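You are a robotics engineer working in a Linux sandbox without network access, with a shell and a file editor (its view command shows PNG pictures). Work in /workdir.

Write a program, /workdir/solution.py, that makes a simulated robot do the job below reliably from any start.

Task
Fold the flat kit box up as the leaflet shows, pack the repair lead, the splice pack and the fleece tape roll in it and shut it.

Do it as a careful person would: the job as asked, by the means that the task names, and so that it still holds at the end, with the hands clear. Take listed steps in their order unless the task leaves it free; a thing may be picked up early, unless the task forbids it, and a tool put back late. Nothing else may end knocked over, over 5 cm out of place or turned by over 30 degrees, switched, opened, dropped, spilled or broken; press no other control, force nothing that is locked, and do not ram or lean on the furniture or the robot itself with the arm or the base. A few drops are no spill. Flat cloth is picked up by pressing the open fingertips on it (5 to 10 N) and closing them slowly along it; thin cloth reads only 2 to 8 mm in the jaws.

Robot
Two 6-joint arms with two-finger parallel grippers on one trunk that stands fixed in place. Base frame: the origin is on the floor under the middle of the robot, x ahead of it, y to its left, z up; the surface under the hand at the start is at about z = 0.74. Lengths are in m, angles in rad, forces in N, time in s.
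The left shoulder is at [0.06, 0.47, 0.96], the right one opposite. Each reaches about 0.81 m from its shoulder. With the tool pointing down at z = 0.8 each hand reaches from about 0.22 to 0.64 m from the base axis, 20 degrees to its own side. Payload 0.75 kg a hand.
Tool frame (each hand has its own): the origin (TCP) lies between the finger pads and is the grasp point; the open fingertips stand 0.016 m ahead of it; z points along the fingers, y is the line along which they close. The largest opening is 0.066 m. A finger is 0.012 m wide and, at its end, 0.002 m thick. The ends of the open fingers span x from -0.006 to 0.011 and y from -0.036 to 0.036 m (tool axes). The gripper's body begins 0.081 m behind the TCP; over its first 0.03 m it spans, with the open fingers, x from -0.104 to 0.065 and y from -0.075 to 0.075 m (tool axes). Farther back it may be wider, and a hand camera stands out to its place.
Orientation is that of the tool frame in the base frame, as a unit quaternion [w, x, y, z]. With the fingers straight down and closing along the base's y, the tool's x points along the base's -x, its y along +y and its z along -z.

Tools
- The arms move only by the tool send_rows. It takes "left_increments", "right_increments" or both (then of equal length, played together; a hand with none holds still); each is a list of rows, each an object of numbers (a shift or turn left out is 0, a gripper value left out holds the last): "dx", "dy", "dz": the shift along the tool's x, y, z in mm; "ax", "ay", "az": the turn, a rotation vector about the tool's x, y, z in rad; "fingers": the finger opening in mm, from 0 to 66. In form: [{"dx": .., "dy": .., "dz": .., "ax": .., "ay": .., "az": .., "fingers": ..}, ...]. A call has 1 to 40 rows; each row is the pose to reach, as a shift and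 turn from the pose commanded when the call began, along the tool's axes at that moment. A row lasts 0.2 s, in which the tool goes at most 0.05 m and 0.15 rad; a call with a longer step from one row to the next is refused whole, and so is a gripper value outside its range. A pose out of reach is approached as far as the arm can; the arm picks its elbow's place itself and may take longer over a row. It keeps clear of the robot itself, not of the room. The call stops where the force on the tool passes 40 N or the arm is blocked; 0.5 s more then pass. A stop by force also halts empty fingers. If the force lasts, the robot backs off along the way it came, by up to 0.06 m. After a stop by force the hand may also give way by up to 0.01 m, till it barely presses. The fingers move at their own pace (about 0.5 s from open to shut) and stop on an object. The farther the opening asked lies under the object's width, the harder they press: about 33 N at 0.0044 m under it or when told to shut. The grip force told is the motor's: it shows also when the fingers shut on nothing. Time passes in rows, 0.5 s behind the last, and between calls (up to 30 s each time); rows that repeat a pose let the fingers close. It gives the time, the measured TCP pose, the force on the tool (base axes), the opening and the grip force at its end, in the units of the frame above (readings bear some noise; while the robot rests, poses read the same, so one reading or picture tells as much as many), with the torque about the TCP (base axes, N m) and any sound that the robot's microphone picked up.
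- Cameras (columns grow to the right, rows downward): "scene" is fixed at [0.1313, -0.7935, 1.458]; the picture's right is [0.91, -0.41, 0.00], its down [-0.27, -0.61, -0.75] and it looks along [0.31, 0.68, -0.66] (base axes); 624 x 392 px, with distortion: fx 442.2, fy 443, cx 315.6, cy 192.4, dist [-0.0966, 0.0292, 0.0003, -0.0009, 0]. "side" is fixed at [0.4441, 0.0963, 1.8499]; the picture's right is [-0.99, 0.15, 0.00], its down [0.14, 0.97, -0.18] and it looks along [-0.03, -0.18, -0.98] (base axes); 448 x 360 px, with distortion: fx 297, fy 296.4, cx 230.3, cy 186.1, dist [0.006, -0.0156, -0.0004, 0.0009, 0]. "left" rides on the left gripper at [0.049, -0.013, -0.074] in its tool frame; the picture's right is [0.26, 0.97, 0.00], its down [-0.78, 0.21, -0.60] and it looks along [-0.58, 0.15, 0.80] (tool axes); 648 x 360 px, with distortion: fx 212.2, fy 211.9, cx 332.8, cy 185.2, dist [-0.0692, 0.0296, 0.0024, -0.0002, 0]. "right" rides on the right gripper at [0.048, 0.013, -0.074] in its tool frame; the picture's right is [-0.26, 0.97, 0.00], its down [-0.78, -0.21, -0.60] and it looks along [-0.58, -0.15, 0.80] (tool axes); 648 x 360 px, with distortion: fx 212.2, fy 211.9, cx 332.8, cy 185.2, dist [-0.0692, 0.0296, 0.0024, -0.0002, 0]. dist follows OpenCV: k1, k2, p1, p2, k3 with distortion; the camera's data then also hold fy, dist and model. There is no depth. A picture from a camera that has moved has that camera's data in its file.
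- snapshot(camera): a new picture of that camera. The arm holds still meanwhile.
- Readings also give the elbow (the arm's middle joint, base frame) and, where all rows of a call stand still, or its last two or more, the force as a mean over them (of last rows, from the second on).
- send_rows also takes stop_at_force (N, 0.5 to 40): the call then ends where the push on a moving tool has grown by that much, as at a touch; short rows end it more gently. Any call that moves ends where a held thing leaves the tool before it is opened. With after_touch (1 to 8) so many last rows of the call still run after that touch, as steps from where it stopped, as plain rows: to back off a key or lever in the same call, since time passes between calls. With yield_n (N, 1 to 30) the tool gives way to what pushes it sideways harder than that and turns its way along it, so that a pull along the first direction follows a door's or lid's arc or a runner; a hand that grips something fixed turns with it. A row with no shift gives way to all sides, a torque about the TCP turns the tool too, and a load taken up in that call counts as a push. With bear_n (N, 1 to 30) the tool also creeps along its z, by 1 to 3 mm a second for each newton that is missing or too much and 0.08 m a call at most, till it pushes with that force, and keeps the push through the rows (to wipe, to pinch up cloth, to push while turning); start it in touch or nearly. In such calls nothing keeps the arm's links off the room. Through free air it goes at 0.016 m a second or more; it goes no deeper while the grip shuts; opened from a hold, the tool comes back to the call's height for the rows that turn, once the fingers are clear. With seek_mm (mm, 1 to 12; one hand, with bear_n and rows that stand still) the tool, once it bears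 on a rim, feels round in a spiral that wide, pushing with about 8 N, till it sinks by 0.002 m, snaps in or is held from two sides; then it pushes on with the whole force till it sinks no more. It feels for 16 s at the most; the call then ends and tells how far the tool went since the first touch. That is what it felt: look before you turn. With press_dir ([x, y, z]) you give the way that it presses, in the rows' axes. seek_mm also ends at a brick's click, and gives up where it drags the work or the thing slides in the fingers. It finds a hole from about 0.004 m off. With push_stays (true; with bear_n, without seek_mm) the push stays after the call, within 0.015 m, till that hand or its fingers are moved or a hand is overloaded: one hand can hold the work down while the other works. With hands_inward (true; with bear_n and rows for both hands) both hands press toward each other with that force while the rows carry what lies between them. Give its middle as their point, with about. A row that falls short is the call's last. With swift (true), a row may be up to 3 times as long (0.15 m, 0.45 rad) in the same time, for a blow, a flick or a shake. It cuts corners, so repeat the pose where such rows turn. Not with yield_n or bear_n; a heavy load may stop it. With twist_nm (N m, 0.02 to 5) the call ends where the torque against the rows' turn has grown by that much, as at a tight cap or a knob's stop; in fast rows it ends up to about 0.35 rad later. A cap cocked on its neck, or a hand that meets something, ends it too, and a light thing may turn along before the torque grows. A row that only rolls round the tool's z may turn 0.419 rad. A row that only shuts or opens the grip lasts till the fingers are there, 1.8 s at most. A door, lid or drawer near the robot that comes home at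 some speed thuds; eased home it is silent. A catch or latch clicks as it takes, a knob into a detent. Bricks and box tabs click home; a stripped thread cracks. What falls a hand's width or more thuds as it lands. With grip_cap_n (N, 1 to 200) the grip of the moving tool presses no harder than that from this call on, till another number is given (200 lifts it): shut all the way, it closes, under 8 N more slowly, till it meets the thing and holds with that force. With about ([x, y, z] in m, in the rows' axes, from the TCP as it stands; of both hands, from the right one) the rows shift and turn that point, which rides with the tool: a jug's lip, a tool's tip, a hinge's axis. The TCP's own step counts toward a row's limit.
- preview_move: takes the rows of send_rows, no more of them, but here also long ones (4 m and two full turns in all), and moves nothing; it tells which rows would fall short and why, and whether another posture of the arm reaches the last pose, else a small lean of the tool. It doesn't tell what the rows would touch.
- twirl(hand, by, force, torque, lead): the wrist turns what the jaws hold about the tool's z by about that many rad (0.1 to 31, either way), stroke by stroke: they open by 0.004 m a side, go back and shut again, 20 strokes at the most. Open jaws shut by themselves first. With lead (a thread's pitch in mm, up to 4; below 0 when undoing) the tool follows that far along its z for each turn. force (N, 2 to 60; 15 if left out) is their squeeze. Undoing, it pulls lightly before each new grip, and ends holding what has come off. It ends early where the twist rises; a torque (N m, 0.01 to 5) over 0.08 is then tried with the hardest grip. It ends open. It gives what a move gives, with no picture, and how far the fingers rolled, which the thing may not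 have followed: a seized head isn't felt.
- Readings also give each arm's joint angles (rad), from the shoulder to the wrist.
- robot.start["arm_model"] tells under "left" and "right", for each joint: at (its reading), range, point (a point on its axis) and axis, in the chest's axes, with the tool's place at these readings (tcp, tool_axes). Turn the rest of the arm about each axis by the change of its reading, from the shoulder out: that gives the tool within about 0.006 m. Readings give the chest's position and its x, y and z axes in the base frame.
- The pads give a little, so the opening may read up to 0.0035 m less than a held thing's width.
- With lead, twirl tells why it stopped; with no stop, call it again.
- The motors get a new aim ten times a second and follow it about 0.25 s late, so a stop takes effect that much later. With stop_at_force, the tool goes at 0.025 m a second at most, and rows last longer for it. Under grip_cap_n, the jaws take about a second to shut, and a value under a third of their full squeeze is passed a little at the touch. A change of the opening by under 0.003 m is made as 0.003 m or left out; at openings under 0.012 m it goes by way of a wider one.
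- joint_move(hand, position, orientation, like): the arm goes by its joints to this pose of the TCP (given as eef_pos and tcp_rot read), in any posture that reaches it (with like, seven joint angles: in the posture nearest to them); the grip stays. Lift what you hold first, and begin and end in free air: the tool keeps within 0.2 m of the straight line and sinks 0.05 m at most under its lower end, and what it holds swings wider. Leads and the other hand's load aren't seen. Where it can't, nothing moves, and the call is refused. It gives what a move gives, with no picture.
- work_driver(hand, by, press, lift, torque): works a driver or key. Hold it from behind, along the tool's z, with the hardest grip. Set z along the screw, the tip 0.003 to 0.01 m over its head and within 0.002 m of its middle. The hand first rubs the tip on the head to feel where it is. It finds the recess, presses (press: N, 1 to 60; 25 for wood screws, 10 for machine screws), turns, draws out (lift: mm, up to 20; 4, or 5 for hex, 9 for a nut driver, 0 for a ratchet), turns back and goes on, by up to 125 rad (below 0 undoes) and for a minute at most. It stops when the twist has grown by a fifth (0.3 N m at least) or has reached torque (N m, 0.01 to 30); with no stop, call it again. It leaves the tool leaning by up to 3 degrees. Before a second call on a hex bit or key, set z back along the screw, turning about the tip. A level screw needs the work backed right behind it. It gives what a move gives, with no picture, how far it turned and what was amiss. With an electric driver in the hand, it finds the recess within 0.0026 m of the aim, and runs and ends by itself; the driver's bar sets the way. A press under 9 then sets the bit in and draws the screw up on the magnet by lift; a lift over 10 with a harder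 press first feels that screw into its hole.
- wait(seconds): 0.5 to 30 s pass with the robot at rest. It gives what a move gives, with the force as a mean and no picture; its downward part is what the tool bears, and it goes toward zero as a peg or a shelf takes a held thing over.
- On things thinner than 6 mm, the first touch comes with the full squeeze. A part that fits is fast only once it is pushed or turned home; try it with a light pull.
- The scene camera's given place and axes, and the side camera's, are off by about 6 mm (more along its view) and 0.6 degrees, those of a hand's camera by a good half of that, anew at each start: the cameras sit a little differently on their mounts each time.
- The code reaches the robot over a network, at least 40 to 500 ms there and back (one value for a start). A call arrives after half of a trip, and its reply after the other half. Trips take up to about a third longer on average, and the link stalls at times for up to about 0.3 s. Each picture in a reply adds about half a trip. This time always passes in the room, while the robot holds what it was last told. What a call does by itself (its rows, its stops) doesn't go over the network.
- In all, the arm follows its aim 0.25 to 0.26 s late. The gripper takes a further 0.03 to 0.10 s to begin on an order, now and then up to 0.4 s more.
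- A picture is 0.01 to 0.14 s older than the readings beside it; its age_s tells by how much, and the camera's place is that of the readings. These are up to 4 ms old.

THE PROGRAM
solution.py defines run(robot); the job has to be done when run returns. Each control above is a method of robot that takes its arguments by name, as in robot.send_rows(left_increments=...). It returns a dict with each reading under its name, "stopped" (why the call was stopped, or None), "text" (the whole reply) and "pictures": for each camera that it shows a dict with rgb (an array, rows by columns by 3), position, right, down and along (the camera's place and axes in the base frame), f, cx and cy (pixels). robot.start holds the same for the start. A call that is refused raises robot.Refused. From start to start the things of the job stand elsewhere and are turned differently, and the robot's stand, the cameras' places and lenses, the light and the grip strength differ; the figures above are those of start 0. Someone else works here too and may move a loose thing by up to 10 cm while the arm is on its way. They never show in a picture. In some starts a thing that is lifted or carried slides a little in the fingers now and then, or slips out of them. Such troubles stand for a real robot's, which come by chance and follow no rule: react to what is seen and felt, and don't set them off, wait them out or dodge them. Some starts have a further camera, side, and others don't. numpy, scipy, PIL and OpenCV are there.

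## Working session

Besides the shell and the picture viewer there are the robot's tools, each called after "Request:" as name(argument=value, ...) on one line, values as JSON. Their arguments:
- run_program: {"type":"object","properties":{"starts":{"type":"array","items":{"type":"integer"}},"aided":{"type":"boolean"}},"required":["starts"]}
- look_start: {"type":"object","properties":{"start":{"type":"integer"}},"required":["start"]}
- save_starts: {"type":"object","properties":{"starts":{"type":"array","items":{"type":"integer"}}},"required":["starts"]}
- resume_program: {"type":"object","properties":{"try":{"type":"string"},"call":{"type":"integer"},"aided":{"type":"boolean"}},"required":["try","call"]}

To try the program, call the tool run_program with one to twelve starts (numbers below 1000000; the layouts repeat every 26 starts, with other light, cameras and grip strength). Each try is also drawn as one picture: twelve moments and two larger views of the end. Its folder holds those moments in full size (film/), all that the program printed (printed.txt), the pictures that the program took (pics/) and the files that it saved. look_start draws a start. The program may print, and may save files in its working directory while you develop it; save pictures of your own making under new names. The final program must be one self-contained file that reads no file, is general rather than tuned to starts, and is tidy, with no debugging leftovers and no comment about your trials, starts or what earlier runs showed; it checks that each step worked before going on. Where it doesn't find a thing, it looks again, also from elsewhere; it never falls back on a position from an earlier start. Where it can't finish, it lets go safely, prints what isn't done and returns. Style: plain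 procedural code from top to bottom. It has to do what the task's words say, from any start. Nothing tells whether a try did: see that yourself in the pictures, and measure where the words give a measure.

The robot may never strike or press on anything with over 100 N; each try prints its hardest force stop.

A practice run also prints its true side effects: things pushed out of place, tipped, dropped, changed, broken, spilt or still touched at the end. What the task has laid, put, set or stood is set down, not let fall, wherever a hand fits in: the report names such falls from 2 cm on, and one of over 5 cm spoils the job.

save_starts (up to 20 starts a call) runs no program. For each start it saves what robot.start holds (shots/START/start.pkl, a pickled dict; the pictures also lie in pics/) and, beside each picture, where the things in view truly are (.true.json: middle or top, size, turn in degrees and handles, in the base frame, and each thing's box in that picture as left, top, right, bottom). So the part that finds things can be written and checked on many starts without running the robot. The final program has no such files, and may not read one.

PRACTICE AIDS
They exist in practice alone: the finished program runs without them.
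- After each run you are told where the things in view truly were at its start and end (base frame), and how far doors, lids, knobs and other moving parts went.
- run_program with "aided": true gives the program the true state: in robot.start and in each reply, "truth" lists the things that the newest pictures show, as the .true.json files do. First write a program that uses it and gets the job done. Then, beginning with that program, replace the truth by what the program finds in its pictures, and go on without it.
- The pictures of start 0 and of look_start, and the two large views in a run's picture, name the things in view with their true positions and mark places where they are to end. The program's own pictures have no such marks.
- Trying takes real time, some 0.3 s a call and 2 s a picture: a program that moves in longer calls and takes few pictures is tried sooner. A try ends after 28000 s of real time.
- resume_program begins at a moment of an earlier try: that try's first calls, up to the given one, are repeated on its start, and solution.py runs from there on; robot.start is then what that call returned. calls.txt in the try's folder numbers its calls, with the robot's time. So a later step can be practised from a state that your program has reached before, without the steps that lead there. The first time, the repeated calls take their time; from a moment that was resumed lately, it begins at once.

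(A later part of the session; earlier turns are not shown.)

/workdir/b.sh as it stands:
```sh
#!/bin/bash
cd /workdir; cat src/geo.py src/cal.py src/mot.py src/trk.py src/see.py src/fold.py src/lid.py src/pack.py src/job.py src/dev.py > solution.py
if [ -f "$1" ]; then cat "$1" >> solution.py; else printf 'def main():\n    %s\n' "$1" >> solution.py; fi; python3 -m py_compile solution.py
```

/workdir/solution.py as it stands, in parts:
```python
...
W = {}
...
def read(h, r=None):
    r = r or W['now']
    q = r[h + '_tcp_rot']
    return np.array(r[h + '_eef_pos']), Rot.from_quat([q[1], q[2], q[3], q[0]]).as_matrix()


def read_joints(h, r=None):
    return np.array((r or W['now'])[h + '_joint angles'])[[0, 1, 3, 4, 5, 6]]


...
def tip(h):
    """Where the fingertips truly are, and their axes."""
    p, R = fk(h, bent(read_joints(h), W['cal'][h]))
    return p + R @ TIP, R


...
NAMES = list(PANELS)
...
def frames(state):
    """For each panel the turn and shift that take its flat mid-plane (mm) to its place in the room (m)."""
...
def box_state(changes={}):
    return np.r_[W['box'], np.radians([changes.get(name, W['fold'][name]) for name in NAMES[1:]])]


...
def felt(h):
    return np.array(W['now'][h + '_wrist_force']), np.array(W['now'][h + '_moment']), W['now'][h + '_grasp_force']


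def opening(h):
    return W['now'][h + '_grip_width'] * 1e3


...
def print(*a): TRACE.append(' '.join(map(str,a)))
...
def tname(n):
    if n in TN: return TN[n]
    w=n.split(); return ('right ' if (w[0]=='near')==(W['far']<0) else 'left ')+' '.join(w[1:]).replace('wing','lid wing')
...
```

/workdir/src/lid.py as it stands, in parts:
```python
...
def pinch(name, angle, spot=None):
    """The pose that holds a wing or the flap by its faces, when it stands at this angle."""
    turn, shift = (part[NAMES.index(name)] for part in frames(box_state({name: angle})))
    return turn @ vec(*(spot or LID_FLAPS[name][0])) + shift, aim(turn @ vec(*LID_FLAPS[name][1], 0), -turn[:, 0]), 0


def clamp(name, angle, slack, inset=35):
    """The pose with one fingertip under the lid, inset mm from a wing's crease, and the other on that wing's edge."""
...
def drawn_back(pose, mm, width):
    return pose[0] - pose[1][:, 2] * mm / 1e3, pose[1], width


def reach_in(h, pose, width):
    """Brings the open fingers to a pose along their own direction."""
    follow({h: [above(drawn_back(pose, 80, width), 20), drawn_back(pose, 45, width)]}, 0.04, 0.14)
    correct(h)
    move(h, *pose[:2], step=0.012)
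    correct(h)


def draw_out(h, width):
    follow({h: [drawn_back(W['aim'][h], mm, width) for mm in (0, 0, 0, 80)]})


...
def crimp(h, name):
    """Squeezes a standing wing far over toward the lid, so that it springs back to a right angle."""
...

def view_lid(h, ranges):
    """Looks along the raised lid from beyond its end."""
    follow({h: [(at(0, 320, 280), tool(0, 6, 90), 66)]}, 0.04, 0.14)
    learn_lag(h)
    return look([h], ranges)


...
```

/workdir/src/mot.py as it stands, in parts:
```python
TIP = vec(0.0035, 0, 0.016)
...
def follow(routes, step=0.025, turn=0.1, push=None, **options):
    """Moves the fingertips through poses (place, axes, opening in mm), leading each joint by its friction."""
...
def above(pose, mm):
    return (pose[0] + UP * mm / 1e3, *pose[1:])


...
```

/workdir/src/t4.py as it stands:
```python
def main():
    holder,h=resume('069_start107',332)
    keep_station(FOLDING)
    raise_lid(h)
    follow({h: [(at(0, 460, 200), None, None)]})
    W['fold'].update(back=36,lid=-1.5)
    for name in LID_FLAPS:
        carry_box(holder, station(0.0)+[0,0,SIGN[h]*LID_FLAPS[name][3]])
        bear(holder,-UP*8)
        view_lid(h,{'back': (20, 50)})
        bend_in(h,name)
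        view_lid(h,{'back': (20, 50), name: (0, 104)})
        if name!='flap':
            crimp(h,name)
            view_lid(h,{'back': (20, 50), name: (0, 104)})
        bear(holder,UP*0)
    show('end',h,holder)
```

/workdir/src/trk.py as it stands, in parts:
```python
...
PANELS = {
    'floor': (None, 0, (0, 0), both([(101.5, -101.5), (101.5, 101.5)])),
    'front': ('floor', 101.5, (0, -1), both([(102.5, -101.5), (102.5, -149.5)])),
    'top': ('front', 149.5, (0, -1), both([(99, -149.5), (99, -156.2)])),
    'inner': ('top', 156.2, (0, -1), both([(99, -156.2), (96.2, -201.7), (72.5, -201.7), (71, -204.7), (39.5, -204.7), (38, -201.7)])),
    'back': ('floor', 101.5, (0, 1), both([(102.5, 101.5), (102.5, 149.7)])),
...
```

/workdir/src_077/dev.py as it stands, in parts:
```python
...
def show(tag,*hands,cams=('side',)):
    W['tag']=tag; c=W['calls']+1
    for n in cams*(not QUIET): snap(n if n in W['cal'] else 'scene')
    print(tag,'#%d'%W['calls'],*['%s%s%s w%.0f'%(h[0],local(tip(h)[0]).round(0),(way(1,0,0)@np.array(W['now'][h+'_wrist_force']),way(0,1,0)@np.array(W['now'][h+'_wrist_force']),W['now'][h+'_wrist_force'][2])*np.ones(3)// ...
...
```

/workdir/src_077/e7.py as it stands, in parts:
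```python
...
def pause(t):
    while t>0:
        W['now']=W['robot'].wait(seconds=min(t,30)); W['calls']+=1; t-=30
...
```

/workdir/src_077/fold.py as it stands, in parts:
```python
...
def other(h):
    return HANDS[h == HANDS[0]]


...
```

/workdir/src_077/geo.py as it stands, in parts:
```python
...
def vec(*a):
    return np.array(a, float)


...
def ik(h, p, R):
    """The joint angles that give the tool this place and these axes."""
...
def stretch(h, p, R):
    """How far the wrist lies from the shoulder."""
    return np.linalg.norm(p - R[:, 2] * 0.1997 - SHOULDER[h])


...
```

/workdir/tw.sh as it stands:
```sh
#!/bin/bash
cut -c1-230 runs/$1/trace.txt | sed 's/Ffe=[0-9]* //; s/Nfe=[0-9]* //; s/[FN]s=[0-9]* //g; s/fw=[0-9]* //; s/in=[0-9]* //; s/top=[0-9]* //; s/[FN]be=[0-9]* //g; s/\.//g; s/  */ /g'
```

```bash
cd /workdir && ls runs | tail -22; ls runs/082_start107; for r in 080 081 082; do echo "#### $r"; ./tw.sh ${r}_start107 | tail -42; done
```

```text
075_start118
075_start122
076_start118
076_start122
077_start123
077_start124
077_start125
077_start126
077_start127
077_start128
077_start129
077_start130
077_start131
077_start132
078_start107
079_start107
080_start107
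081_start107
082_start107
083_start107
084_start107
085_start107
calls.txt
film
film.png
log.pkl
pics
printed.txt
solution.py
trace.txt
#### 080
fit #343 q079 402 49 1796 d2 0 -04
 front #352 w85 g26 F9
under #355 r[ 2 346 30][-9 3 6] w50 l[ 2 -102 15][11 6 -8] w8 Flw=1 |401 53 764 180 t12
lid #358 r[ -2 288 163][ -2 2 -11] w50 l[ 1 -95 14][-9 -9 4] w8 Flw=1 flap=2 lid=14 |401 46 746 -179 t2
lid #360 r[ -0 75 210][-10 8 3] w50 l[ 1 -96 13][-5 -5 3] w8 Flw=1 bw=90 flap=1 lid=11 |400 47 742 180 t0
lid #363 r[ -4 419 145][-2 -2 -9] w50 l[ 1 -96 13][-3 -4 3] w8 bw=37 flap=1 |400 47 741 180 t0
fit #368 q062 399 2 1802 d1 3 02 ba 37/37
pinch #372 r[119 266 124][ -1 -2 -10] w2 l[ 1 -97 13][ 5 5 13] w8 bw=35 flap=1 lid=-1 |398 -1 744 -180 t1
swing #374 r[ 80 258 143][15 -3 -7] w2 l[ 0 -96 14][ 3 2 12] w9 Flw=129 bw=37 flap=-6 lid=-5 |395 -1 747 180 t3
free #378 r[110 301 213][ 0 -1 -9] w30 l[ -1 -96 13][ 1 1 13] w8 Flw=75 bw=36 flap=-1 lid=-2 |395 -1 741 -180 t0
fit #380 q071 398 3 1798 d3 4 -02 ba 35/36 fawi 73/75
in #383 r[ 89 260 122][16 0 -8] w66 l[ 0 -95 13][ 0 1 12] w8 Flw=75 bw=35 flap=-1 lid=-2 |395 -1 741 -180 t0
crimp 90 #385 r[ 82 261 130][17 0 -8] w54 l[ -1 -96 13][ 1 0 12] w8 Flw=78 bw=36 flap=-1 lid=-2 |393 -1 741 179 t0
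crimp 112 #387 r[ 74 261 130][ 2 -1 -1] w47 l[ -1 -96 13][ 0 0 14] w8 Flw=96 bw=34 flap=-1 |392 -1 741 179 t0
crimp 134 #389 r[ 65 263 127][17 -3 -1] w38 l[ -1 -96 13][ 0 0 13] w8 Flw=115 bw=33 flap=-1 |392 -1 741 179 t0
crimp 157 #391 r[ 58 266 124][16 -3 0] w36 l[ -1 -96 13][ 1 0 13] w8 Flw=119 bw=31 flap=-1 lid=2 |390 -1 741 178 t0
free #395 r[103 331 160][-16 -4 2] w66 l[ -2 -95 13][ 0 0 12] w8 Flw=67 bw=37 flap=-1 lid=-2 |391 -1 741 179 t0
fit #397 q070 394 1 1784 d3 2 -06 ba 36/37 fawi 67/67
fit #402 q073 397 -0 1976 d1 1 -04 ba 35/35
pinch #406 r[-126 271 115][ 9 1 -3] w2 l[ 1 -97 13][-1 -5 15] w8 bw=35 flap=-1 lid=-2 |396 -1 742 -162 t0
swing #408 r[-77 260 136][-12 -4 0] w2 l[ 1 -97 13][-2 -3 14] w8 Flw=67 Nlw=127 flap=-1 lid=-2 |396 -2 743 -162 t1
free #412 r[-109 308 206][ 0 -2 -8] w30 l[ 1 -97 13][-1 -1 14] w8 Nlw=75 bw=34 flap=-1 lid=-2 |396 -3 741 -162 t0
fit #414 q072 398 -1 1976 d2 2 -04 ba 34/34 newi 76/75
in #417 r[-91 262 129][1 2 3] w66 l[ 1 -97 13][ 0 0 14] w8 Flw=67 Nlw=75 flap=-1 lid=-2 |396 -3 741 -162 t0
crimp 92 #419 r[-77 264 129][-13 -2 5] w54 l[ 1 -97 13][ 0 -1 13] w8 Flw=67 Nlw=77 flap=-1 lid=-2 |398 -2 741 -161 t0
crimp 113 #421 r[-69 265 126][ 7 6 -8] w46 l[ 1 -97 13][-1 0 14] w8 Flw=67 Nlw=95 flap=-1 |398 -2 741 -161 t0
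crimp 135 #423 r[-62 268 122][ 1 2 -8] w37 l[ 1 -97 13][-1 -1 15] w8 Flw=67 Nlw=113 bw=32 flap=-1 |398 -2 741 -161 t0
crimp 157 #425 r[-55 271 119][-14 -2 6] w36 l[ 1 -97 13][-1 -1 15] w8 Flw=67 Nlw=117 bw=29 flap=-1 lid=2 |400 -1 741 -160 t0
free #429 r[-107 332 156][ -1 -3 -10] w66 l[ 0 -98 13][ 1 0 15] w8 Nlw=61 bw=36 flap=-1 lid=-2 |398 -1 741 -161 t0
fit #431 q069 399 -0 1991 d1 1 01 ba 35/36 newi 62/61
fit #436 q071 402 2 1809 d3 2 -01 ba 35/36
pinch #440 r[ -2 313 142][12 1 -1] w2 l[ -0 -97 12][ 2 2 13] w8 Flw=67 Nlw=61 lid=-2 |399 0 741 -179 t0
swing #442 r[ 2 290 152][-12 13 3] w2 l[ 1 -97 12][ 1 1 12] w8 Flw=67 Nlw=61 flap=101 |400 0 741 -179 t0
free #446 r[ 1 293 233][ 2 -2 -7] w30 l[ 1 -97 12][ 0 1 12] w8 Flw=67 Nlw=61 flap=59 |400 1 741 -179 t0
fit #448 q080 402 1 1810 d2 -0 -00 ba 36/36 fl 55/59
end #450 r[ -1 320 283][ 2 -1 -7] w66 l[ 1 -97 14][-1 -1 -9] w8 Flw=67 bw=36 flap=59 |400 0 742 -179 t0
#### 081
fit #343 q079 401 49 1795 d2 0 -05
 front #352 w83 g27 F10
under #355 r[ 0 344 30][-10 2 6] w50 l[ 2 -100 16][11 8 -9] w8 Flw=1 |400 51 768 180 t13
lid #358 r[ -2 288 164][-1 2 -9] w50 l[ -0 -97 12][-10 -10 2] w8 Flw=1 flap=2 lid=14 |398 48 745 180 t2
lid #360 r[ -1 75 210][-9 9 2] w50 l[ 0 -97 12][-7 -6 3] w8 Flw=1 bw=90 flap=1 lid=11 |398 48 742 179 t1
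lid #363 r[ -4 419 144][-2 -2 -9] w50 l[ 1 -97 12][-3 -4 3] w8 bw=37 flap=1 |398 48 741 179 t0
fit #368 q064 398 3 1797 d1 2 -03 ba 37/37
pinch #372 r[122 266 122][21 -5 -3] w2 l[ 1 -96 12][-3 -6 10] w8 bw=36 flap=1 lid=-1 |396 0 742 180 t0
swing #374 r[ 77 258 144][15 -5 -7] w2 l[ 1 -95 12][-2 -2 12] w8 Flw=131 bw=38 flap=-4 lid=-5 |394 -1 746 179 t3
free #378 r[109 301 216][ 0 -1 -7] w30 l[ 0 -95 11][ 0 -1 12] w8 Flw=77 bw=36 flap=-1 lid=-2 |394 -1 741 179 t0
fit #380 q069 395 0 1793 d1 1 03 ba 35/36 fawi 77/77
in #384 r[ 87 259 130][15 -1 -8] w66 l[ 2 -98 11][ 0 -1 11] w8 Flw=77 bw=36 flap=-1 lid=-2 |394 -1 741 180 t0
crimp 93 #386 r[ 81 258 130][ 0 -2 -8] w50 l[ 2 -98 11][-1 0 12] w8 Flw=96 bw=35 flap=-1 lid=-1 |394 -1 742 180 t0
crimp 114 #388 r[ 75 259 130][12 -2 -9] w40 l[ 2 -98 11][ 0 0 10] w8 Flw=117 bw=35 flap=-1 lid=-2 |395 -1 742 180 t0
crimp 135 #390 r[ 71 262 125][ 2 -1 3] w35 l[ 2 -98 11][ 0 0 11] w8 Flw=123 bw=33 flap=-1 |394 -1 741 179 t0
crimp 157 #392 r[ 70 264 121][ 3 -1 4] w35 l[ 2 -98 11][ 0 -1 12] w8 Flw=124 bw=29 flap=-1 lid=3 |394 -1 741 179 t0
free #396 r[104 328 165][-16 -3 3] w66 l[ 2 -98 11][-1 -1 12] w8 Flw=77 bw=34 flap=-1 |394 -1 741 180 t0
fit #398 q069 397 1 1793 d3 2 -07 ba 34/34 fawi 78/77
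fit #403 q073 399 -0 1981 d2 1 01 ba 34/34
pinch #407 r[-126 275 112][ 7 3 -3] w2 l[ 1 -97 12][ 0 0 13] w8 bw=34 flap=-1 lid=-2 |397 -1 742 -162 t0
swing #409 r[-75 263 135][-14 -5 -1] w2 l[ 2 -97 12][ 0 0 12] w8 Flw=77 Nlw=130 flap=-1 lid=-2 |397 -2 743 -161 t1
free #413 r[-109 312 203][ 1 -1 -9] w30 l[ 1 -97 11][-3 -7 11] w8 Nlw=76 bw=33 flap=-1 lid=-1 |397 -2 741 -162 t0
fit #415 q074 399 -1 1980 d2 1 -00 ba 33/33 newi 78/76
in #419 r[-85 264 129][-10 -4 4] w66 l[ 1 -97 11][-2 -3 13] w8 Flw=77 Nlw=76 flap=-1 lid=-1 |397 -2 741 -162 t0
crimp 93 #421 r[-79 265 126][ 9 8 -7] w50 l[ 1 -98 11][-2 -3 14] w8 Flw=77 Nlw=96 flap=-1 |397 -2 741 -162 t0
crimp 114 #424 r[-74 266 122][ 2 5 -1] w40 l[ 1 -99 11][2 4 3] w8 Flw=77 Nlw=115 flap=-1 |396 -1 741 -162 t0
crimp 135 #426 r[-67 268 121][-10 -6 4] w36 l[ 1 -98 11][2 5 2] w8 Flw=77 Nlw=121 bw=32 flap=-1 |398 -1 742 -161 t0
crimp 157 #428 r[-67 270 118][-9 -5 5] w36 l[ 1 -98 11][3 6 2] w8 Flw=77 Nlw=121 bw=30 flap=-1 |398 -1 742 -161 t0
 call 430 right hand out of reach, approached as far as the arm can: row 1 (row 1: the arm can't take that pose from this posture; short by 00 m and 007 rad)
free #432 r[-90 335 152][-2 -2 -9] w66 l[ 1 -98 12][ 0 -1 0] w8 Nlw=77 bw=33 flap=-1 lid=-4 |399 -2 742 -161 t0
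 resync [ 3 0 61 0 -32 0] #433 w660 g0 F5
fit #434 q074 399 0 1987 d1 2 -03 ba 31/33 newi 77/77
 resync [ 2 -40 8 -3 -14 0] #438 w660 g0 F14
fit #439 q062 404 6 1811 d3 8 11 ba 29/33
pinch #443 r[ 1 327 119][-4 -1 3] w2 l[ 2 -92 16][-3 -3 2] w8 Flw=77 Nlw=77 lid=-3 |400 -1 745 180 t1
swing #445 r[ 9 309 129][-11 15 4] w2 l[ 4 -95 15][-2 -5 3] w8 Flw=77 Nlw=77 flap=102 |404 3 743 -179 t1
free #449 r[ 4 312 210][ 0 -1 -9] w30 l[ 3 -95 13][-3 -5 2] w8 Flw=77 Nlw=77 flap=60 lid=-1 |400 3 742 180 t0
fit #451 q081 402 5 1798 d2 3 -02 ba 30/31 fl 57/60
end #453 r[ 12 315 282][ 2 -2 -8] w66 l[ 6 -89 28][ 4 4 -9] w8 Flw=77 bw=31 flap=60 lid=-1 |406 -5 760 180 t1
#### 082
fit #343 q079 401 50 1794 d1 1 -06
 front #352 w83 g28 F6
under #355 r[ 1 346 29][-9 1 6] w50 l[ 3 -98 17][10 7 -8] w8 Flw=1 |400 49 766 180 t13
lid #358 r[ -2 288 164][ 0 3 -9] w50 l[ 1 -98 15][-11 -11 3] w8 Flw=1 flap=2 lid=14 |399 49 746 180 t2
lid #360 r[ -0 75 209][-9 8 3] w50 l[ 2 -98 15][-8 -7 2] w8 Flw=1 flap=2 lid=11 |398 49 742 180 t0
lid #363 r[ -4 419 144][-2 -2 -9] w50 l[ 1 -97 14][-4 -5 4] w8 bw=37 flap=1 |399 49 741 180 t0
fit #368 q061 399 2 1799 d2 2 -01 ba 36/36
pinch #372 r[125 269 120][-4 -1 -1] w2 l[ 2 -96 15][ 0 -3 12] w8 bw=36 flap=1 lid=-1 |397 0 742 -180 t0
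swing #374 r[ 77 260 141][15 -6 -8] w2 l[ 1 -96 15][ 0 -1 13] w8 Flw=130 bw=37 flap=1 lid=-5 |395 -1 744 180 t2
free #378 r[111 304 215][-1 -1 -8] w30 l[ 1 -95 15][-1 1 13] w8 Flw=77 bw=37 lid=-1 |395 -1 741 180 t0
fit #380 q069 398 2 1795 d3 3 -05 ba 37/37 fawi 77/77
in #384 r[ 82 256 131][15 -1 -8] w66 l[ 1 -95 15][ 0 0 12] w8 Flw=77 bw=36 lid=-1 |395 -1 741 180 t0
crimp 93 #386 r[ 76 255 134][ 2 -2 -10] w55 l[ 1 -95 15][ 0 0 13] w8 Flw=96 bw=37 lid=-2 |395 -1 742 180 t1
crimp 114 #390 r[ 73 255 133][-4 -1 -7] w42 l[ 1 -95 15][-3 -3 11] w8 Flw=119 bw=38 lid=-3 |396 -1 742 -179 t0
crimp 135 #392 r[ 67 257 128][10 -1 -2] w29 l[ 1 -95 15][-2 -1 11] w8 Flw=139 bw=37 lid=-2 |395 -1 741 -180 t0
crimp 157 #396 r[ 65 262 123][ 2 -2 4] w16 l[ 1 -95 15][ 2 3 15] w8 Flw=161 bw=37 lid=-2 |395 -1 742 -180 t0
free #400 r[100 323 169][-16 -3 1] w66 l[ 0 -95 14][-1 -2 12] w8 Flw=97 bw=37 lid=-2 |395 -1 741 -180 t0
fit #402 q070 399 2 1797 d4 3 -03 ba 36/37 fawi 97/97
fit #407 q071 400 -2 1982 d2 1 02 ba 36/36
pinch #411 r[-125 272 122][10 1 -5] w2 l[ 2 -98 14][ 3 4 14] w8 bw=35 lid=-2 |397 -3 743 -162 t1
swing #413 r[-77 260 139][-13 -4 -1] w2 l[ 1 -97 15][ 1 3 13] w8 Flw=97 Nlw=130 lid=-2 |398 -3 743 -161 t1
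free #417 r[-110 303 212][ 1 0 -8] w30 l[ 1 -98 15][ 1 1 13] w8 Nlw=77 bw=34 lid=-1 |398 -3 742 -161 t0
fit #419 q075 399 -2 1984 d1 1 -06 ba 34/34 newi 78/77
in #423 r[-81 263 129][-9 -5 6] w66 l[ 2 -98 15][ 1 1 13] w8 Flw=97 Nlw=77 lid=-1 |397 -3 741 -161 t0
crimp 93 #427 r[-75 263 130][ 8 5 -5] w57 l[ 2 -98 15][ 3 4 15] w8 Flw=97 Nlw=83 |397 -2 741 -161 t0
crimp 114 #429 r[-69 264 129][ 8 5 -6] w46 l[ 1 -98 15][ 2 5 14] w8 Flw=97 Nlw=102 bw=34 lid=-1 |397 -3 741 -161 t0
crimp 135 #431 r[-65 268 122][-10 -2 8] w41 l[ 1 -98 15][-2 -6 12] w8 Flw=97 Nlw=111 bw=28 lid=4 |397 -2 741 -161 t0
crimp 157 #433 r[-64 270 118][-10 -1 8] w41 l[ 1 -98 15][-2 -7 12] w8 Flw=97 Nlw=112 bw=26 lid=5 |397 -2 741 -161 t0
free #437 r[-100 332 158][-1 -2 -8] w66 l[ 1 -99 14][-1 -3 13] w8 Nlw=77 bw=32 |397 -2 741 -161 t0
 resync [ 0 -13 25 0 -13 0] #438 w660 g0 F11
fit #439 q073 399 -1 1985 d2 1 -05 ba 32/32 newi 78/77
 resync [ 3 -9 13 0 -12 0] #443 w660 g0 F15
fit #444 q074 399 0 1801 d1 0 01 ba 32/32
pinch #448 r[ 5 318 140][-13 -2 2] w2 l[ 3 -98 15][-2 -1 13] w8 Flw=97 Nlw=77 flap=-1 lid=-1 |398 0 742 -179 t0
swing #450 r[ 3 295 143][-9 10 1] w2 l[ 2 -99 14][-2 -1 13] w8 Flw=97 Nlw=77 flap=103 |398 0 741 -179 t0
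free #454 r[ 2 302 225][ 0 0 -8] w30 l[ 2 -99 14][-1 0 13] w8 Flw=97 Nlw=77 flap=61 |397 0 741 180 t0
fit #456 q083 400 1 1797 d3 1 -03 ba 31/31 fl 57/61
end #458 r[ -0 318 283][ 1 0 -8] w66 l[ 1 -97 15][ 8 6 -8] w8 Flw=97 bw=31 flap=60 lid=-1 |398 -1 742 -180 t0
```

```bash
cd /workdir && cat an_w.py; echo; cat an_y.py; cat src/pack.py | sed -n 1,140p
```

```text
import pickle,numpy as np
exec(''.join(open('/workdir/src/%s.py'%n).read() for n in 'geo cal mot trk see fold lid pack job'.split()))
W['fold']=dict.fromkeys(NAMES[1:],0.0); W['far']=-1.0; W['front'],W['back']='left','right'
def pinch(name,spot,heading,side,angles):
    T,s=frames(box_state(angles)); k=NAMES.index(name)
    return T[k]@vec(*spot,0)+s[k],aim(T[k]@vec(*heading,0),T[k]@vec(*side,0))
for name,s,bs,sts in (('near wing',-1,(36,45),((0.40,0.0,15),(0.40,0,25),(0.40,-0.04,20),(0.40,0.04,20))),('far wing',1,(36,),((0.40,0,0),(0.40,0.05,0),(0.40,0,10)))):
  for x,off,yaw in sts:
    W['box']=vec(x,off,np.pi+np.radians(yaw))
    for b1 in bs:
      for side in (-1,1):
        t=np.radians(17)
        f=lambda b,a,r=31: pinch(name,(s*(97+r),314),(-s*np.sin(t),-np.cos(t)),(side*s,0),{'back':b,name:a})
        p0,R0=f(36,0)
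        P=[(p0-R0[:,2]*0.07,R0),(p0,R0)]+[f(b,a) for b,a in np.linspace((36,0),(b1,0),5)]+[f(b1,a) for a in np.linspace(0,152,20)]
        C=[f(36,a,-20) for a in np.linspace(0,-30,4)]
        Q=np.array([ik('right',p-R@TIP,R) for p,R in P]); D=[stretch('right',p-R@TIP,R) for p,R in P]
        QC=np.array([ik('right',p-R@TIP,R) for p,R in C])
        if np.abs(np.diff(Q[:,5])).max()<2: print(name[:4],x,off,yaw,b1,side,'d %.2f %.2f'%(min(D),max(D)),' '.join('%.1f..%.1f'%(a,b) for a,b in zip(Q.min(0)[3:],Q.max(0)[3:])),'step %.2f'%np.abs(np.diff(Q,axis=0)).max(),'| crimp',QC[-1][3:].round(1))

import sys
exec(''.join(open('/workdir/src/%s.py'%n).read() for n in 'geo cal mot trk see fold lid pack job dev'.split()))
L=pickle.load(open('runs/%s/log.pkl'%sys.argv[1],'rb')); calls=list(map(int,sys.argv[2:])); ims=[]
for e in L:
    if e[0]=='snap' and e[5] in calls:
        W.update(e[7]); W['now']=e[3]; pic=prepare(e[2],e[1],e[3])
        for n in ('back','lid','flap','near wing','far wing'):
            t=W['truth'].get(tname(n))
            if t: W['fold'][n]=t['now']
        im=np.ascontiguousarray(e[2]['rgb'][...,::-1]); _,o,uv,n,on=visible_edges(pic,box_state())
        for p,c in zip(uv,on): cv2.circle(im,tuple(p.round().astype(int)),1,(255,0,255) if c else (0,0,255),-1)
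        ims.append(im)
while len(ims)%2: ims.append(0*ims[0])
cv2.imwrite('v/a.jpg',np.vstack([np.hstack(ims[i:i+2]) for i in range(0,len(ims),2)]))


def downward(heading, lean=0, toward=(1, 0, 0)):
    """Tool axes that point down with the camera at this heading, leaning by degrees toward a direction."""
    return rv(np.cross(toward, UP) * np.radians(lean)) @ aim(-UP, rz(heading)[:, 0])


def approach(pose):
    """For a place on the bench: the hand on its side, the point, the way from that shoulder to it and how far it is."""
    h, p = HANDS[int(pose[1] < 0)], vec(pose[0], pose[1], TABLE)
    span = (p - SHOULDER[h]) * [1, 1, 0]
    return h, p, unit(span), np.linalg.norm(span)


def homeward(out):
    return np.arctan2(-out[1], -out[0])


def leaning(h, p, heading, least=0):
    """Tool axes that lean away from the shoulder no more than the fingertips need to reach p."""
    for lean in range(least, 61, 2):
        R = downward(heading, lean, unit((p - SHOULDER[h]) * [1, 1, 0]))
        if stretch(h, p - R @ TIP, R) < 0.583:
            break
    return R


def go(h, goal, height=110):
    """Carries one hand across; over the lid, where that stands in the way."""
    start = W['aim'][h]
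    outside = [local(pose[0])[1] > 200 for pose in (start, goal)]
    if W['fold']['back'] < 15 or outside[0] == outside[1]:
        return travel({h: goal}, height)
    outer, inner = (start, goal) if outside[0] else (goal, start)
    route = [above(outer, max(0, 150 - local(outer[0])[2])), (at(0, 400, 235), tool(0, 0, 180), None),
             (at(0, 200, 235), inner[1], None), above(inner, max(0, 80 - local(inner[0])[2]))]
    return follow({h: (route if outside[0] else route[::-1]) + [goal]}, 0.04, 0.14, push={h: np.zeros(3)})


def step_aside(h):
    go(h, (vec(0.42, -0.42 * SIGN[h], TABLE + 0.24), downward(-SIGN[h] * np.pi / 2), 66))
    learn_lag(h)


def view_bench(turn=0):
    """Pictures of both ends of the bench from several places."""
    for h in HANDS:
        step_aside(h)
    pics = [snap('scene')]
    for y in (0.56, 0.42, 0.28):
        follow({h: [(vec(0.44 + 0.08 * turn, -SIGN[h] * y, TABLE + 0.28), downward(-SIGN[h] * (np.pi / 2 + 0.5 * turn)), 66)]
                for h in HANDS}, 0.045, 0.14)
        pics += [snap(h) for h in HANDS]
    for h in HANDS:
        step_aside(h)
    return pics


def search(names):
    for turn in (0, 1, -1):
        pics = view_bench(turn)
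        if 'bench' not in W:
            W['bench'] = bare_bench(pics[1:])
        names = [name for name in names if not spot(name, pics)]
        if not names:
            break
    return not names


def inspect(name):
    """Looks at a thing from close by, and searches the bench where it is no longer there."""
    for attempt in range(3):
        if name not in W['things'] and not search([name]):
            return False
        h, p, out, distance = approach(W['things'][name])
        go(h, (p - out * max(0.015, distance - 0.55) + UP * (0.24 if crowded(name) else 0.12), downward(homeward(out)), 66))
        learn_lag(h)
        if spot(name, [snap(h)], p[:2], (130, 130)):
            return True
        del W['things'][name]
    return False


def footprint(name, pose, margin=0):
    """Points that cover a thing, and so many mm around it."""
    half = np.array(THINGS[name][:2]) / 2 + margin
    points = np.array([(u, v, 0) for u in np.linspace(-half[0], half[0], 9) for v in np.linspace(-half[1], half[1], 5)])
    if name == 'fleece tape roll':
        points *= half[0] / np.maximum(np.linalg.norm(points, axis=1), half[0])[:, None]
    return placed(pose, points / 1e3)


def clearance(name, pose):
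    """How many mm a thing at this pose lies from the other things."""
    own = footprint(name, pose)[:, None]
    return min([np.linalg.norm(own - footprint(n, p), axis=2).min() * 1e3 for n, p in W['things'].items() if n != name] + [100])


def off_blank(name, pose):
    """How many mm a thing at this pose lies from where the blank is, will be slid and will be worked on."""
    work = np.array([(a, b, 0) for a in (-180, 200) for b in (-250, 400)]) / 1e3
    corners = np.r_[placed(W['box'], np.c_[OUTLINE, 0 * OUTLINE[:, 0]]), placed(station(FOLDING), work)]
    hull = cv2.convexHull((corners[:, :2] * 1e3).astype(np.float32))
    return -max(cv2.pointPolygonTest(hull, tuple(p), True) for p in footprint(name, pose)[:, :2] * 1e3)


def free_spot(name, dragged):
    """The nearest pose on the bare bench that is in reach and out of the way; for a thing that is dragged, with a free path."""
    start, options = W['things'][name], []
    known = [footprint(n, p, 25) for n, p in W['things'].items()]
    for x in np.arange(0.36, 0.59, 0.02):
        for y in np.arange(0.38, 0.67, 0.02) * np.sign(start[1]):
            for yaw in (start[2],) if dragged else (0, np.pi / 2):
                pose = vec(x, y, yaw)
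                around = footprint(name, pose, 20)
                bare = W['bench'][tuple(np.round((around[:, :2] - BENCH_CORNER) / 0.005).astype(int).T)]
                bare |= np.linalg.norm(around[:, None] - np.vstack(known), axis=2).min(1) < 0.015
                lack = max(0, 55 - clearance(name, pose)) + max(0, 30 - off_blank(name, pose)) + 5 * (~bare).sum()
                if dragged:
                    lack += max(0, 25 - min(clearance(name, p) for p in np.linspace(start, pose, 9)[1:]))
                options.append((lack * 0.02 + np.linalg.norm(pose[:2] - start[:2]) + 10 * (approach(pose)[3] > 0.545), pose))
    return min(options, key=lambda option: option[0])[1]


def drag(name):
    """Draws a thing that is too far off to be gripped nearer, with both fingertips on its top."""
    h, p, out, _ = approach(W['things'][name])
    goal, top = free_spot(name, True), p + UP * (THINGS[name][2] + 4) / 1e3
    R, width = leaning(h, top, homeward(out), 20), 46 if name == 'fleece tape roll' else 24
    go(h, (top + UP * 0.05 - out * 0.03, R, width))
    land({h: (top, R, width)}, (20, 8))
    bear(h, -UP * 8)
    move(h, vec(goal[0], goal[1], top[2]), step=0.012)
    note('drag', h)
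    rise([h], 110)
    W['things'][name] = goal
    inspect(name)


def holding(h, name):
```

```bash
cd /workdir && for r in 080 081; do echo "### $r"; grep -A9 "^def clamp" runs/${r}_start107/solution.py; grep -A14 "^def crimp" runs/${r}_start107/solution.py; done
cat > an_z.py <<'E'
import sys
exec(''.join(open('/workdir/src/%s.py'%n).read() for n in 'geo cal mot trk see fold lid pack job dev'.split()))
L=pickle.load(open('runs/%s/log.pkl'%sys.argv[1],'rb'))
for e in L:
    if e[0]=='snap' and e[6] and e[6].startswith(tuple(sys.argv[2:])):
        W.update(e[7]); W['now']=e[3]; h=W['back']; T=W['truth']
        for n in ('back','lid','flap','near wing','far wing'):
            t=T.get(tname(n))
            if t: W['fold'][n]=t['now']
        Tn,s=frames(box_state()); k=NAMES.index('lid'); M=Tn[k]*1e3
        p,R=tip(h); q=M.T@(p-s[k])*1e3; y=M.T@R[:,1]; y*=np.sign(y[2]); sg=np.sign(q[0]); w=opening(h)
        name='far wing' if sg>0 else 'near wing'; th=np.radians(W['fold'][name])
        U,Lo=q+y*w/2,q-y*w/2
        E=np.array([-40.3*np.cos(th),40.3*np.sin(th)]); psi=np.arctan2(y[0]*sg,y[2]); t=np.array([np.cos(psi),np.sin(psi)])
        u=np.array([97-sg*U[0],U[2]])
        print(e[6],e[5],name[0],'th %.0f psi %.0f sum %.0f w %.0f g%.0f'%(np.degrees(th),np.degrees(psi),np.degrees(th+psi),w,felt(h)[2]),'U',u.round(),'L',np.round([97-sg*Lo[0],Lo[2]]),'b %.0f'%q[1],'edge on finger %.0f'%((E-u)@t),'M %.2f'%(felt(h)[1]@M[:,1]*sg), 'q6 %.2f'%read_joints(h)[5])
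E
for r in 080 081 082; do python3 an_z.py ${r}_start107 in crimp; echo; done
```

```text
### 080
def clamp(name, angle, slack=0):
    """The pose with one finger under the lid, and the other across the edge of a wing that stands at this angle."""
    tilt = np.radians(np.clip((140 - angle) * 0.7, 0, 30))
    edge, R = pinch(name, angle, (137.3 * PANELS[name][2][0], 316))[0], pinch(name, -np.degrees(tilt))[1]
    width = (40.3 * np.sin(np.radians(angle)) + 3 + 9 * np.sin(tilt)) / np.cos(tilt)
    p = by_finger(edge + R[:, 2] * 0.01, R, UP, width - 3)[0]
    return p, R, min(width + slack, 66)


def drawn_back(pose, mm, width):
def crimp(h, name):
    """Squeezes a standing wing far over toward the lid, so that it springs back to a right angle."""
    start = W['fold'][name]
    reach_in(h, clamp(name, start), 66)
    show('in', h, other(h))
    for part in np.array_split(np.linspace(start, 157, 16), 4):
        follow({h: [clamp(name, angle) for angle in part]}, step=0.004, turn=0.06)
        show('crimp %d' % part[-1], h, other(h))
    pause(10)
    W['fold'][name] = 90
    follow({h: [clamp(name, angle) for angle in np.linspace(157, 90, 8)]}, step=0.008)
    draw_out(h, 66)
    show('free', h, other(h))


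### 081
def clamp(name, angle, slack, inset=27):
    """The pose with one fingertip under the lid, inset mm from a wing's crease, and the other on that wing's edge."""
    across, height = inset + 40.3 * np.cos(np.radians(angle)), 40.3 * np.sin(np.radians(angle)) + 2
    tilt = max(np.arctan2(across - 2, height + 3), 0.14)
    width = across * np.sin(tilt) + (height + 6 * np.sin(tilt)) * np.cos(tilt)
    spot = pinch(name, 0, ((97 - inset) * PANELS[name][2][0], 305, -1.5 - 6 * np.sin(tilt)))[0]
    return *by_finger(spot, pinch(name, -np.degrees(tilt))[1], -UP, width)[:2], min(width + slack, 66)


def drawn_back(pose, mm, width):
def crimp(h, name):
    """Squeezes a standing wing far over toward the lid, so that it springs back to a right angle."""
    start = W['fold'][name]
    reach_in(h, clamp(name, start, 30, 8), 66)
    follow({h: [clamp(name, start, 30, inset) for inset in (14, 20, 27)]}, step=0.008)
    show('in', h, other(h))
    for part in np.array_split(np.linspace(start, 157, 16), 4):
        follow({h: [clamp(name, angle, -2) for angle in part]}, step=0.004, turn=0.06)
        show('crimp %d' % part[-1], h, other(h))
    pause(10)
    W['fold'][name] = 90
    follow({h: [clamp(name, angle, (157 - angle) / 4) for angle in np.linspace(157, 100, 8)]}, step=0.008)
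    draw_out(h, 66)
    show('free', h, other(h))
```

```bash
cd /workdir && sed -i 's/        print(e\[6\]/        _print(e[6]/' an_z.py && for r in 080 081 082; do python3 an_z.py ${r}_start107 in crimp | grep -v "th [-0-9]* psi -\?[0-9]* sum .* b 3[3-9]"; echo; done
```

```text
in 383 f th 75 psi 30 sum 105 w 66 g0 U [-9. 40.] L [ 24. -16.] b 300 edge on finger -2 M 0.03 q6 0.02
crimp 90 385 f th 78 psi 30 sum 109 w 54 g1 U [ 1. 39.] L [28. -7.] b 305 edge on finger -8 M 0.05 q6 -0.00
crimp 112 387 f th 96 psi 18 sum 114 w 47 g7 U [16. 40.] L [31. -5.] b 305 edge on finger -11 M 0.05 q6 -0.17
crimp 134 389 f th 115 psi 2 sum 117 w 38 g20 U [31. 34.] L [33. -3.] b 305 edge on finger -15 M 0.31 q6 -0.41
crimp 157 391 f th 119 psi -2 sum 117 w 36 g22 U [40. 32.] L [39. -4.] b 306 edge on finger -20 M 0.26 q6 -0.48
in 417 n th 75 psi 30 sum 106 w 66 g0 U [-11.  48.] L [23. -8.] b 305 edge on finger -4 M -0.14 q6 -1.65
crimp 92 419 n th 77 psi 30 sum 107 w 54 g1 U [ 7. 43.] L [34. -4.] b 307 edge on finger -16 M -0.01 q6 -1.61
crimp 113 421 n th 95 psi 17 sum 112 w 46 g7 U [21. 36.] L [35. -8.] b 307 edge on finger -16 M 0.03 q6 -1.38
crimp 135 423 n th 113 psi 2 sum 115 w 37 g16 U [34. 34.] L [35. -3.] b 307 edge on finger -18 M 0.31 q6 -1.06
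crimp 157 425 n th 117 psi -1 sum 116 w 36 g23 U [43. 31.] L [42. -4.] b 308 edge on finger -25 M 0.50 q6 -0.99

in 384 f th 77 psi 38 sum 114 w 66 g0 U [-10.  43.] L [31. -9.] b 303 edge on finger -2 M 0.08 q6 0.10
crimp 93 386 f th 96 psi 26 sum 122 w 50 g6 U [ 5. 42.] L [27. -4.] b 303 edge on finger -1 M 0.09 q6 -0.04
crimp 114 388 f th 117 psi 10 sum 127 w 40 g4 U [19. 38.] L [26. -1.] b 303 edge on finger -1 M -0.13 q6 -0.25
crimp 135 390 f th 123 psi 5 sum 129 w 35 g25 U [24. 34.] L [27. -2.] b 303 edge on finger -2 M 0.68 q6 -0.35
crimp 157 392 f th 124 psi 5 sum 129 w 35 g24 U [25. 33.] L [28. -2.] b 303 edge on finger -3 M 0.72 q6 -0.36
in 419 n th 76 psi 38 sum 114 w 66 g0 U [-8. 47.] L [32. -5.] b 307 edge on finger -6 M 0.14 q6 -1.76
crimp 93 421 n th 96 psi 26 sum 122 w 50 g4 U [ 8. 37.] L [29. -8.] b 307 edge on finger -2 M -0.06 q6 -1.56
crimp 114 424 n th 115 psi 10 sum 125 w 40 g4 U [19. 32.] L [26. -7.] b 305 edge on finger -1 M -0.02 q6 -1.25
crimp 135 426 n th 121 psi 6 sum 127 w 36 g26 U [28. 34.] L [32. -2.] b 306 edge on finger -7 M 0.87 q6 -1.17
crimp 157 428 n th 121 psi 6 sum 127 w 36 g25 U [29. 33.] L [32. -3.] b 305 edge on finger -8 M 0.94 q6 -1.17

in 384 f th 77 psi 43 sum 119 w 66 g0 U [-8. 40.] L [37. -8.] b 302 edge on finger -2 M 0.10 q6 0.19
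crimp 93 386 f th 96 psi 33 sum 129 w 55 g4 U [ 6. 44.] L [36. -2.] b 303 edge on finger -4 M 0.02 q6 0.06
crimp 114 390 f th 119 psi 19 sum 138 w 42 g5 U [18. 39.] L [31. -1.] b 302 edge on finger 1 M 0.08 q6 -0.11
crimp 135 392 f th 139 psi 14 sum 153 w 29 g6 U [26. 26.] L [33. -2.] b 302 edge on finger 4 M 0.11 q6 -0.19
crimp 157 396 f th 161 psi 14 sum 176 w 16 g2 U [30. 11.] L [34. -4.] b 303 edge on finger 9 M -0.08 q6 -0.21
in 423 n th 77 psi 42 sum 119 w 66 g0 U [-6. 43.] L [38. -6.] b 306 edge on finger -4 M 0.18 q6 -1.82
crimp 93 427 n th 83 psi 32 sum 114 w 57 g11 U [ 7. 42.] L [37. -7.] b 307 edge on finger -11 M 0.67 q6 -1.63
crimp 114 429 n th 102 psi 19 sum 121 w 46 g15 U [21. 41.] L [36. -3.] b 307 edge on finger -12 M 0.45 q6 -1.39
crimp 135 431 n th 111 psi 12 sum 124 w 41 g26 U [28. 38.] L [37. -2.] b 306 edge on finger -13 M 1.20 q6 -1.28
crimp 157 433 n th 112 psi 12 sum 124 w 41 g25 U [29. 37.] L [37. -2.] b 307 edge on finger -13 M 1.27 q6 -1.28
```

```bash
cd /workdir && python3 - <<'E'
import re
s=open('src/lid.py').read()
a=s.index('def clamp('); b=s.index('def drawn_back')
s=s[:a]+'''def clamp(name, angle, slack=0, off=0):
    """The pose that spans a wing's fold, one fingertip under the lid and the other on the wing's back; or off mm out from there."""
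    t = np.radians(angle)
    upper, lower = vec(-32 * np.cos(t) - 1.5 * np.sin(t), 32 * np.sin(t) - 1.5 * np.cos(t)), vec(36, -1.5)
    tilt = np.arctan2(lower[0] - upper[0], upper[1] - lower[1])
    inset, height = (upper + lower) / 2 - (6 + off) * vec(np.cos(tilt), np.sin(tilt))
    middle = pinch(name, 0, ((97 - inset) * PANELS[name][2][0], 305, height))[0]
    return middle, pinch(name, -np.degrees(tilt))[1], min(np.linalg.norm(upper - lower) + slack, 66)


'''+s[b:]
a=s.index('def crimp('); b=s.index('def view_lid')
s=s[:a]+'''def crimp(h, name):
    """Squeezes a standing wing far over toward the lid, so that it springs back to a right angle."""
    start = W['fold'][name]
    reach_in(h, clamp(name, start, 30, 14), 66)
    follow({h: [clamp(name, start, 30)] + [clamp(name, start)] * 3}, step=0.006)
    show('in', h, other(h))
    for part in np.array_split(np.linspace(start, 156, 16), 4):
        follow({h: [clamp(name, angle, -1) for angle in part]}, step=0.004, turn=0.06)
        show('crimp %d' % part[-1], h, other(h))
    pause(10)
    W['fold'][name] = 92
    follow({h: [clamp(name, angle, (156 - angle) / 2.5) for angle in np.linspace(156, 110, 6)] + [clamp(name, 110, 30, 10)]}, step=0.008)
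    draw_out(h, 66)
    show('free', h, other(h))


'''+s[b:]
open('src/lid.py','w').write(s)
E
cat > an_w.py <<'E'
import pickle,numpy as np,sys
exec(''.join(open('/workdir/src/%s.py'%n).read() for n in 'geo cal mot trk see fold lid pack job'.split()))
st=pickle.load(open('shots/0/start.pkl','rb'))
print([np.round(j['range'],2) for j in st['arm_model']['right']['joints']] if 'joints' in st['arm_model']['right'] else st['arm_model']['right'].keys())
W['fold']=dict.fromkeys(NAMES[1:],0.0); W['far']=-1.0; W['front'],W['back']='left','right'
def J(P,tag):
    Q=np.array([ik('right',p-R@TIP,R) for p,R,*_ in P]); D=[stretch('right',p-R@TIP,R) for p,R,*_ in P]
    print('  ',tag,'d %.2f %.2f'%(min(D),max(D)),' '.join('%.2f..%.2f'%(a,b) for a,b in zip(Q.min(0),Q.max(0))),'step %.2f'%np.abs(np.diff(Q,axis=0)).max())
for name,sts in (('near wing',((0.40,0.0,18),(0.40,0,25),(0.40,0.04,18))),('far wing',((0.40,0,0),(0.40,0.0,-8)))):
  for x,off,yaw in sts:
    W['box']=vec(x,off,np.pi+np.radians(yaw))
    for b1 in (31,37):
      W['fold'].update(back=b1,lid=-1.5); print(name,x,off,yaw,b1)
      p=pinch(name,0); J([drawn_back(p,m,0) for m in (80,45,0)]+[pinch(name,a) for a in np.linspace(0,132,16)]+[drawn_back(pinch(name,77),m,0) for m in (0,80)][:0],'pinch')
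      p=clamp(name,77,30,14); J([above(drawn_back(p,80,0),20)]+[drawn_back(p,m,0) for m in (45,0)]+[clamp(name,a) for a in np.linspace(77,156,16)],'crimp')
      p=clamp(name,110,30,10); J([drawn_back(p,m,0) for m in (0,40,80)],'out  ')
E
python3 an_w.py
```

```text
dict_keys(['at', 'range', 'point', 'axis', 'slides', 'tcp', 'tool_axes'])
near wing 0.4 0.0 18 31
   pinch d 0.29 0.45 -0.33..0.14 0.21..0.53 1.67..2.33 0.69..1.35 0.98..1.45 -1.28..1.72 step 0.24
   crimp d 0.36 0.38 -0.29..-0.05 0.56..0.66 1.96..2.08 1.12..1.38 1.28..1.60 -2.15..-1.62 step 0.12
   out   d 0.36 0.37 -0.28..-0.07 0.56..0.59 2.02..2.08 1.16..1.35 1.38..1.50 -1.90..-1.84 step 0.11
near wing 0.4 0.0 18 37
   pinch d 0.29 0.45 -0.25..0.22 0.11..0.46 1.67..2.35 0.62..1.32 0.90..1.43 -1.17..1.85 step 0.25
   crimp d 0.35 0.37 -0.25..0.01 0.44..0.53 2.01..2.11 1.11..1.35 1.18..1.53 -2.08..-1.54 step 0.12
   out   d 0.35 0.36 -0.23..-0.02 0.41..0.47 2.08..2.12 1.15..1.33 1.28..1.42 -1.82..-1.76 step 0.11
near wing 0.4 0 25 31
   pinch d 0.35 0.50 -0.28..0.15 0.34..0.68 1.40..2.09 0.63..1.21 1.10..1.60 -1.16..1.73 step 0.22
   crimp d 0.42 0.45 -0.23..-0.03 0.67..0.76 1.66..1.82 1.09..1.27 1.37..1.71 -2.01..-1.49 step 0.10
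   out   d 0.42 0.44 -0.23..-0.05 0.69..0.70 1.73..1.83 1.11..1.25 1.47..1.60 -1.76..-1.71 step 0.09
near wing 0.4 0 25 37
   pinch d 0.34 0.50 -0.22..0.22 0.24..0.60 1.42..2.13 0.57..1.17 1.02..1.57 -1.08..1.83 step 0.23
   crimp d 0.41 0.44 -0.20..0.02 0.55..0.64 1.72..1.87 1.06..1.23 1.28..1.64 -1.96..-1.43 step 0.10
   out   d 0.40 0.42 -0.18..-0.01 0.55..0.58 1.80..1.88 1.08..1.22 1.38..1.53 -1.71..-1.66 step 0.09
near wing 0.4 0.04 18 31
   pinch d 0.29 0.46 -0.20..0.24 0.22..0.55 1.63..2.34 0.73..1.47 0.91..1.42 -1.27..1.78 step 0.25
   crimp d 0.36 0.38 -0.19..0.07 0.56..0.65 2.00..2.07 1.21..1.48 1.23..1.54 -2.14..-1.61 step 0.12
   out   d 0.36 0.36 -0.18..0.04 0.54..0.59 2.06..2.08 1.26..1.45 1.32..1.44 -1.89..-1.84 step 0.11
near wing 0.4 0.04 18 37
   pinch d 0.29 0.46 -0.12..0.32 0.09..0.49 1.62..2.36 0.65..1.42 0.82..1.40 -1.14..1.92 step 0.26
   crimp d 0.35 0.37 -0.14..0.12 0.42..0.53 2.05..2.10 1.19..1.44 1.12..1.47 -2.06..-1.52 step 0.12
   out   d 0.35 0.35 -0.12..0.09 0.39..0.47 2.11..2.12 1.23..1.43 1.22..1.36 -1.81..-1.75 step 0.11
far wing 0.4 0 0 31
   pinch d 0.37 0.58 -0.09..0.16 0.33..1.02 0.84..2.01 0.78..1.19 0.77..1.85 -2.92..-0.31 step 0.26
   crimp d 0.48 0.51 -0.18..0.01 0.82..0.91 1.36..1.52 1.10..1.26 1.57..1.73 -0.23..0.28 step 0.09
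   out   d 0.49 0.52 -0.15..-0.01 0.87..0.90 1.30..1.45 1.09..1.17 1.59..1.74 0.00..0.07 step 0.09
far wing 0.4 0 0 37
   pinch d 0.38 0.58 -0.04..0.23 0.28..0.95 0.82..1.97 0.66..0.98 0.72..1.84 -2.68..-0.20 step 0.25
   crimp d 0.47 0.50 -0.14..0.05 0.74..0.81 1.38..1.54 1.04..1.20 1.50..1.68 -0.11..0.38 step 0.09
   out   d 0.49 0.51 -0.11..0.03 0.79..0.80 1.33..1.47 1.04..1.12 1.53..1.69 0.11..0.17 step 0.08
far wing 0.4 0.0 -8 31
   pinch d 0.32 0.50 -0.16..0.17 0.20..0.76 1.37..2.24 0.86..1.38 0.64..1.64 -3.01..-0.48 step 0.29
   crimp d 0.41 0.43 -0.25..-0.03 0.68..0.76 1.75..1.85 1.18..1.35 1.43..1.61 -0.36..0.11 step 0.10
   out   d 0.42 0.44 -0.22..-0.05 0.71..0.72 1.70..1.79 1.12..1.26 1.46..1.60 -0.15..-0.10 step 0.09
far wing 0.4 0.0 -8 37
   pinch d 0.33 0.51 -0.10..0.26 0.14..0.69 1.35..2.18 0.72..1.09 0.56..1.62 -2.67..-0.35 step 0.28
   crimp d 0.41 0.43 -0.21..0.02 0.58..0.66 1.76..1.86 1.13..1.30 1.37..1.54 -0.22..0.23 step 0.10
   out   d 0.42 0.44 -0.17..-0.01 0.60..0.63 1.71..1.80 1.08..1.21 1.39..1.54 -0.02..0.03 step 0.09
```

```bash
cd /workdir && ./b.sh src/t4.py
```

```text
(no output)
```

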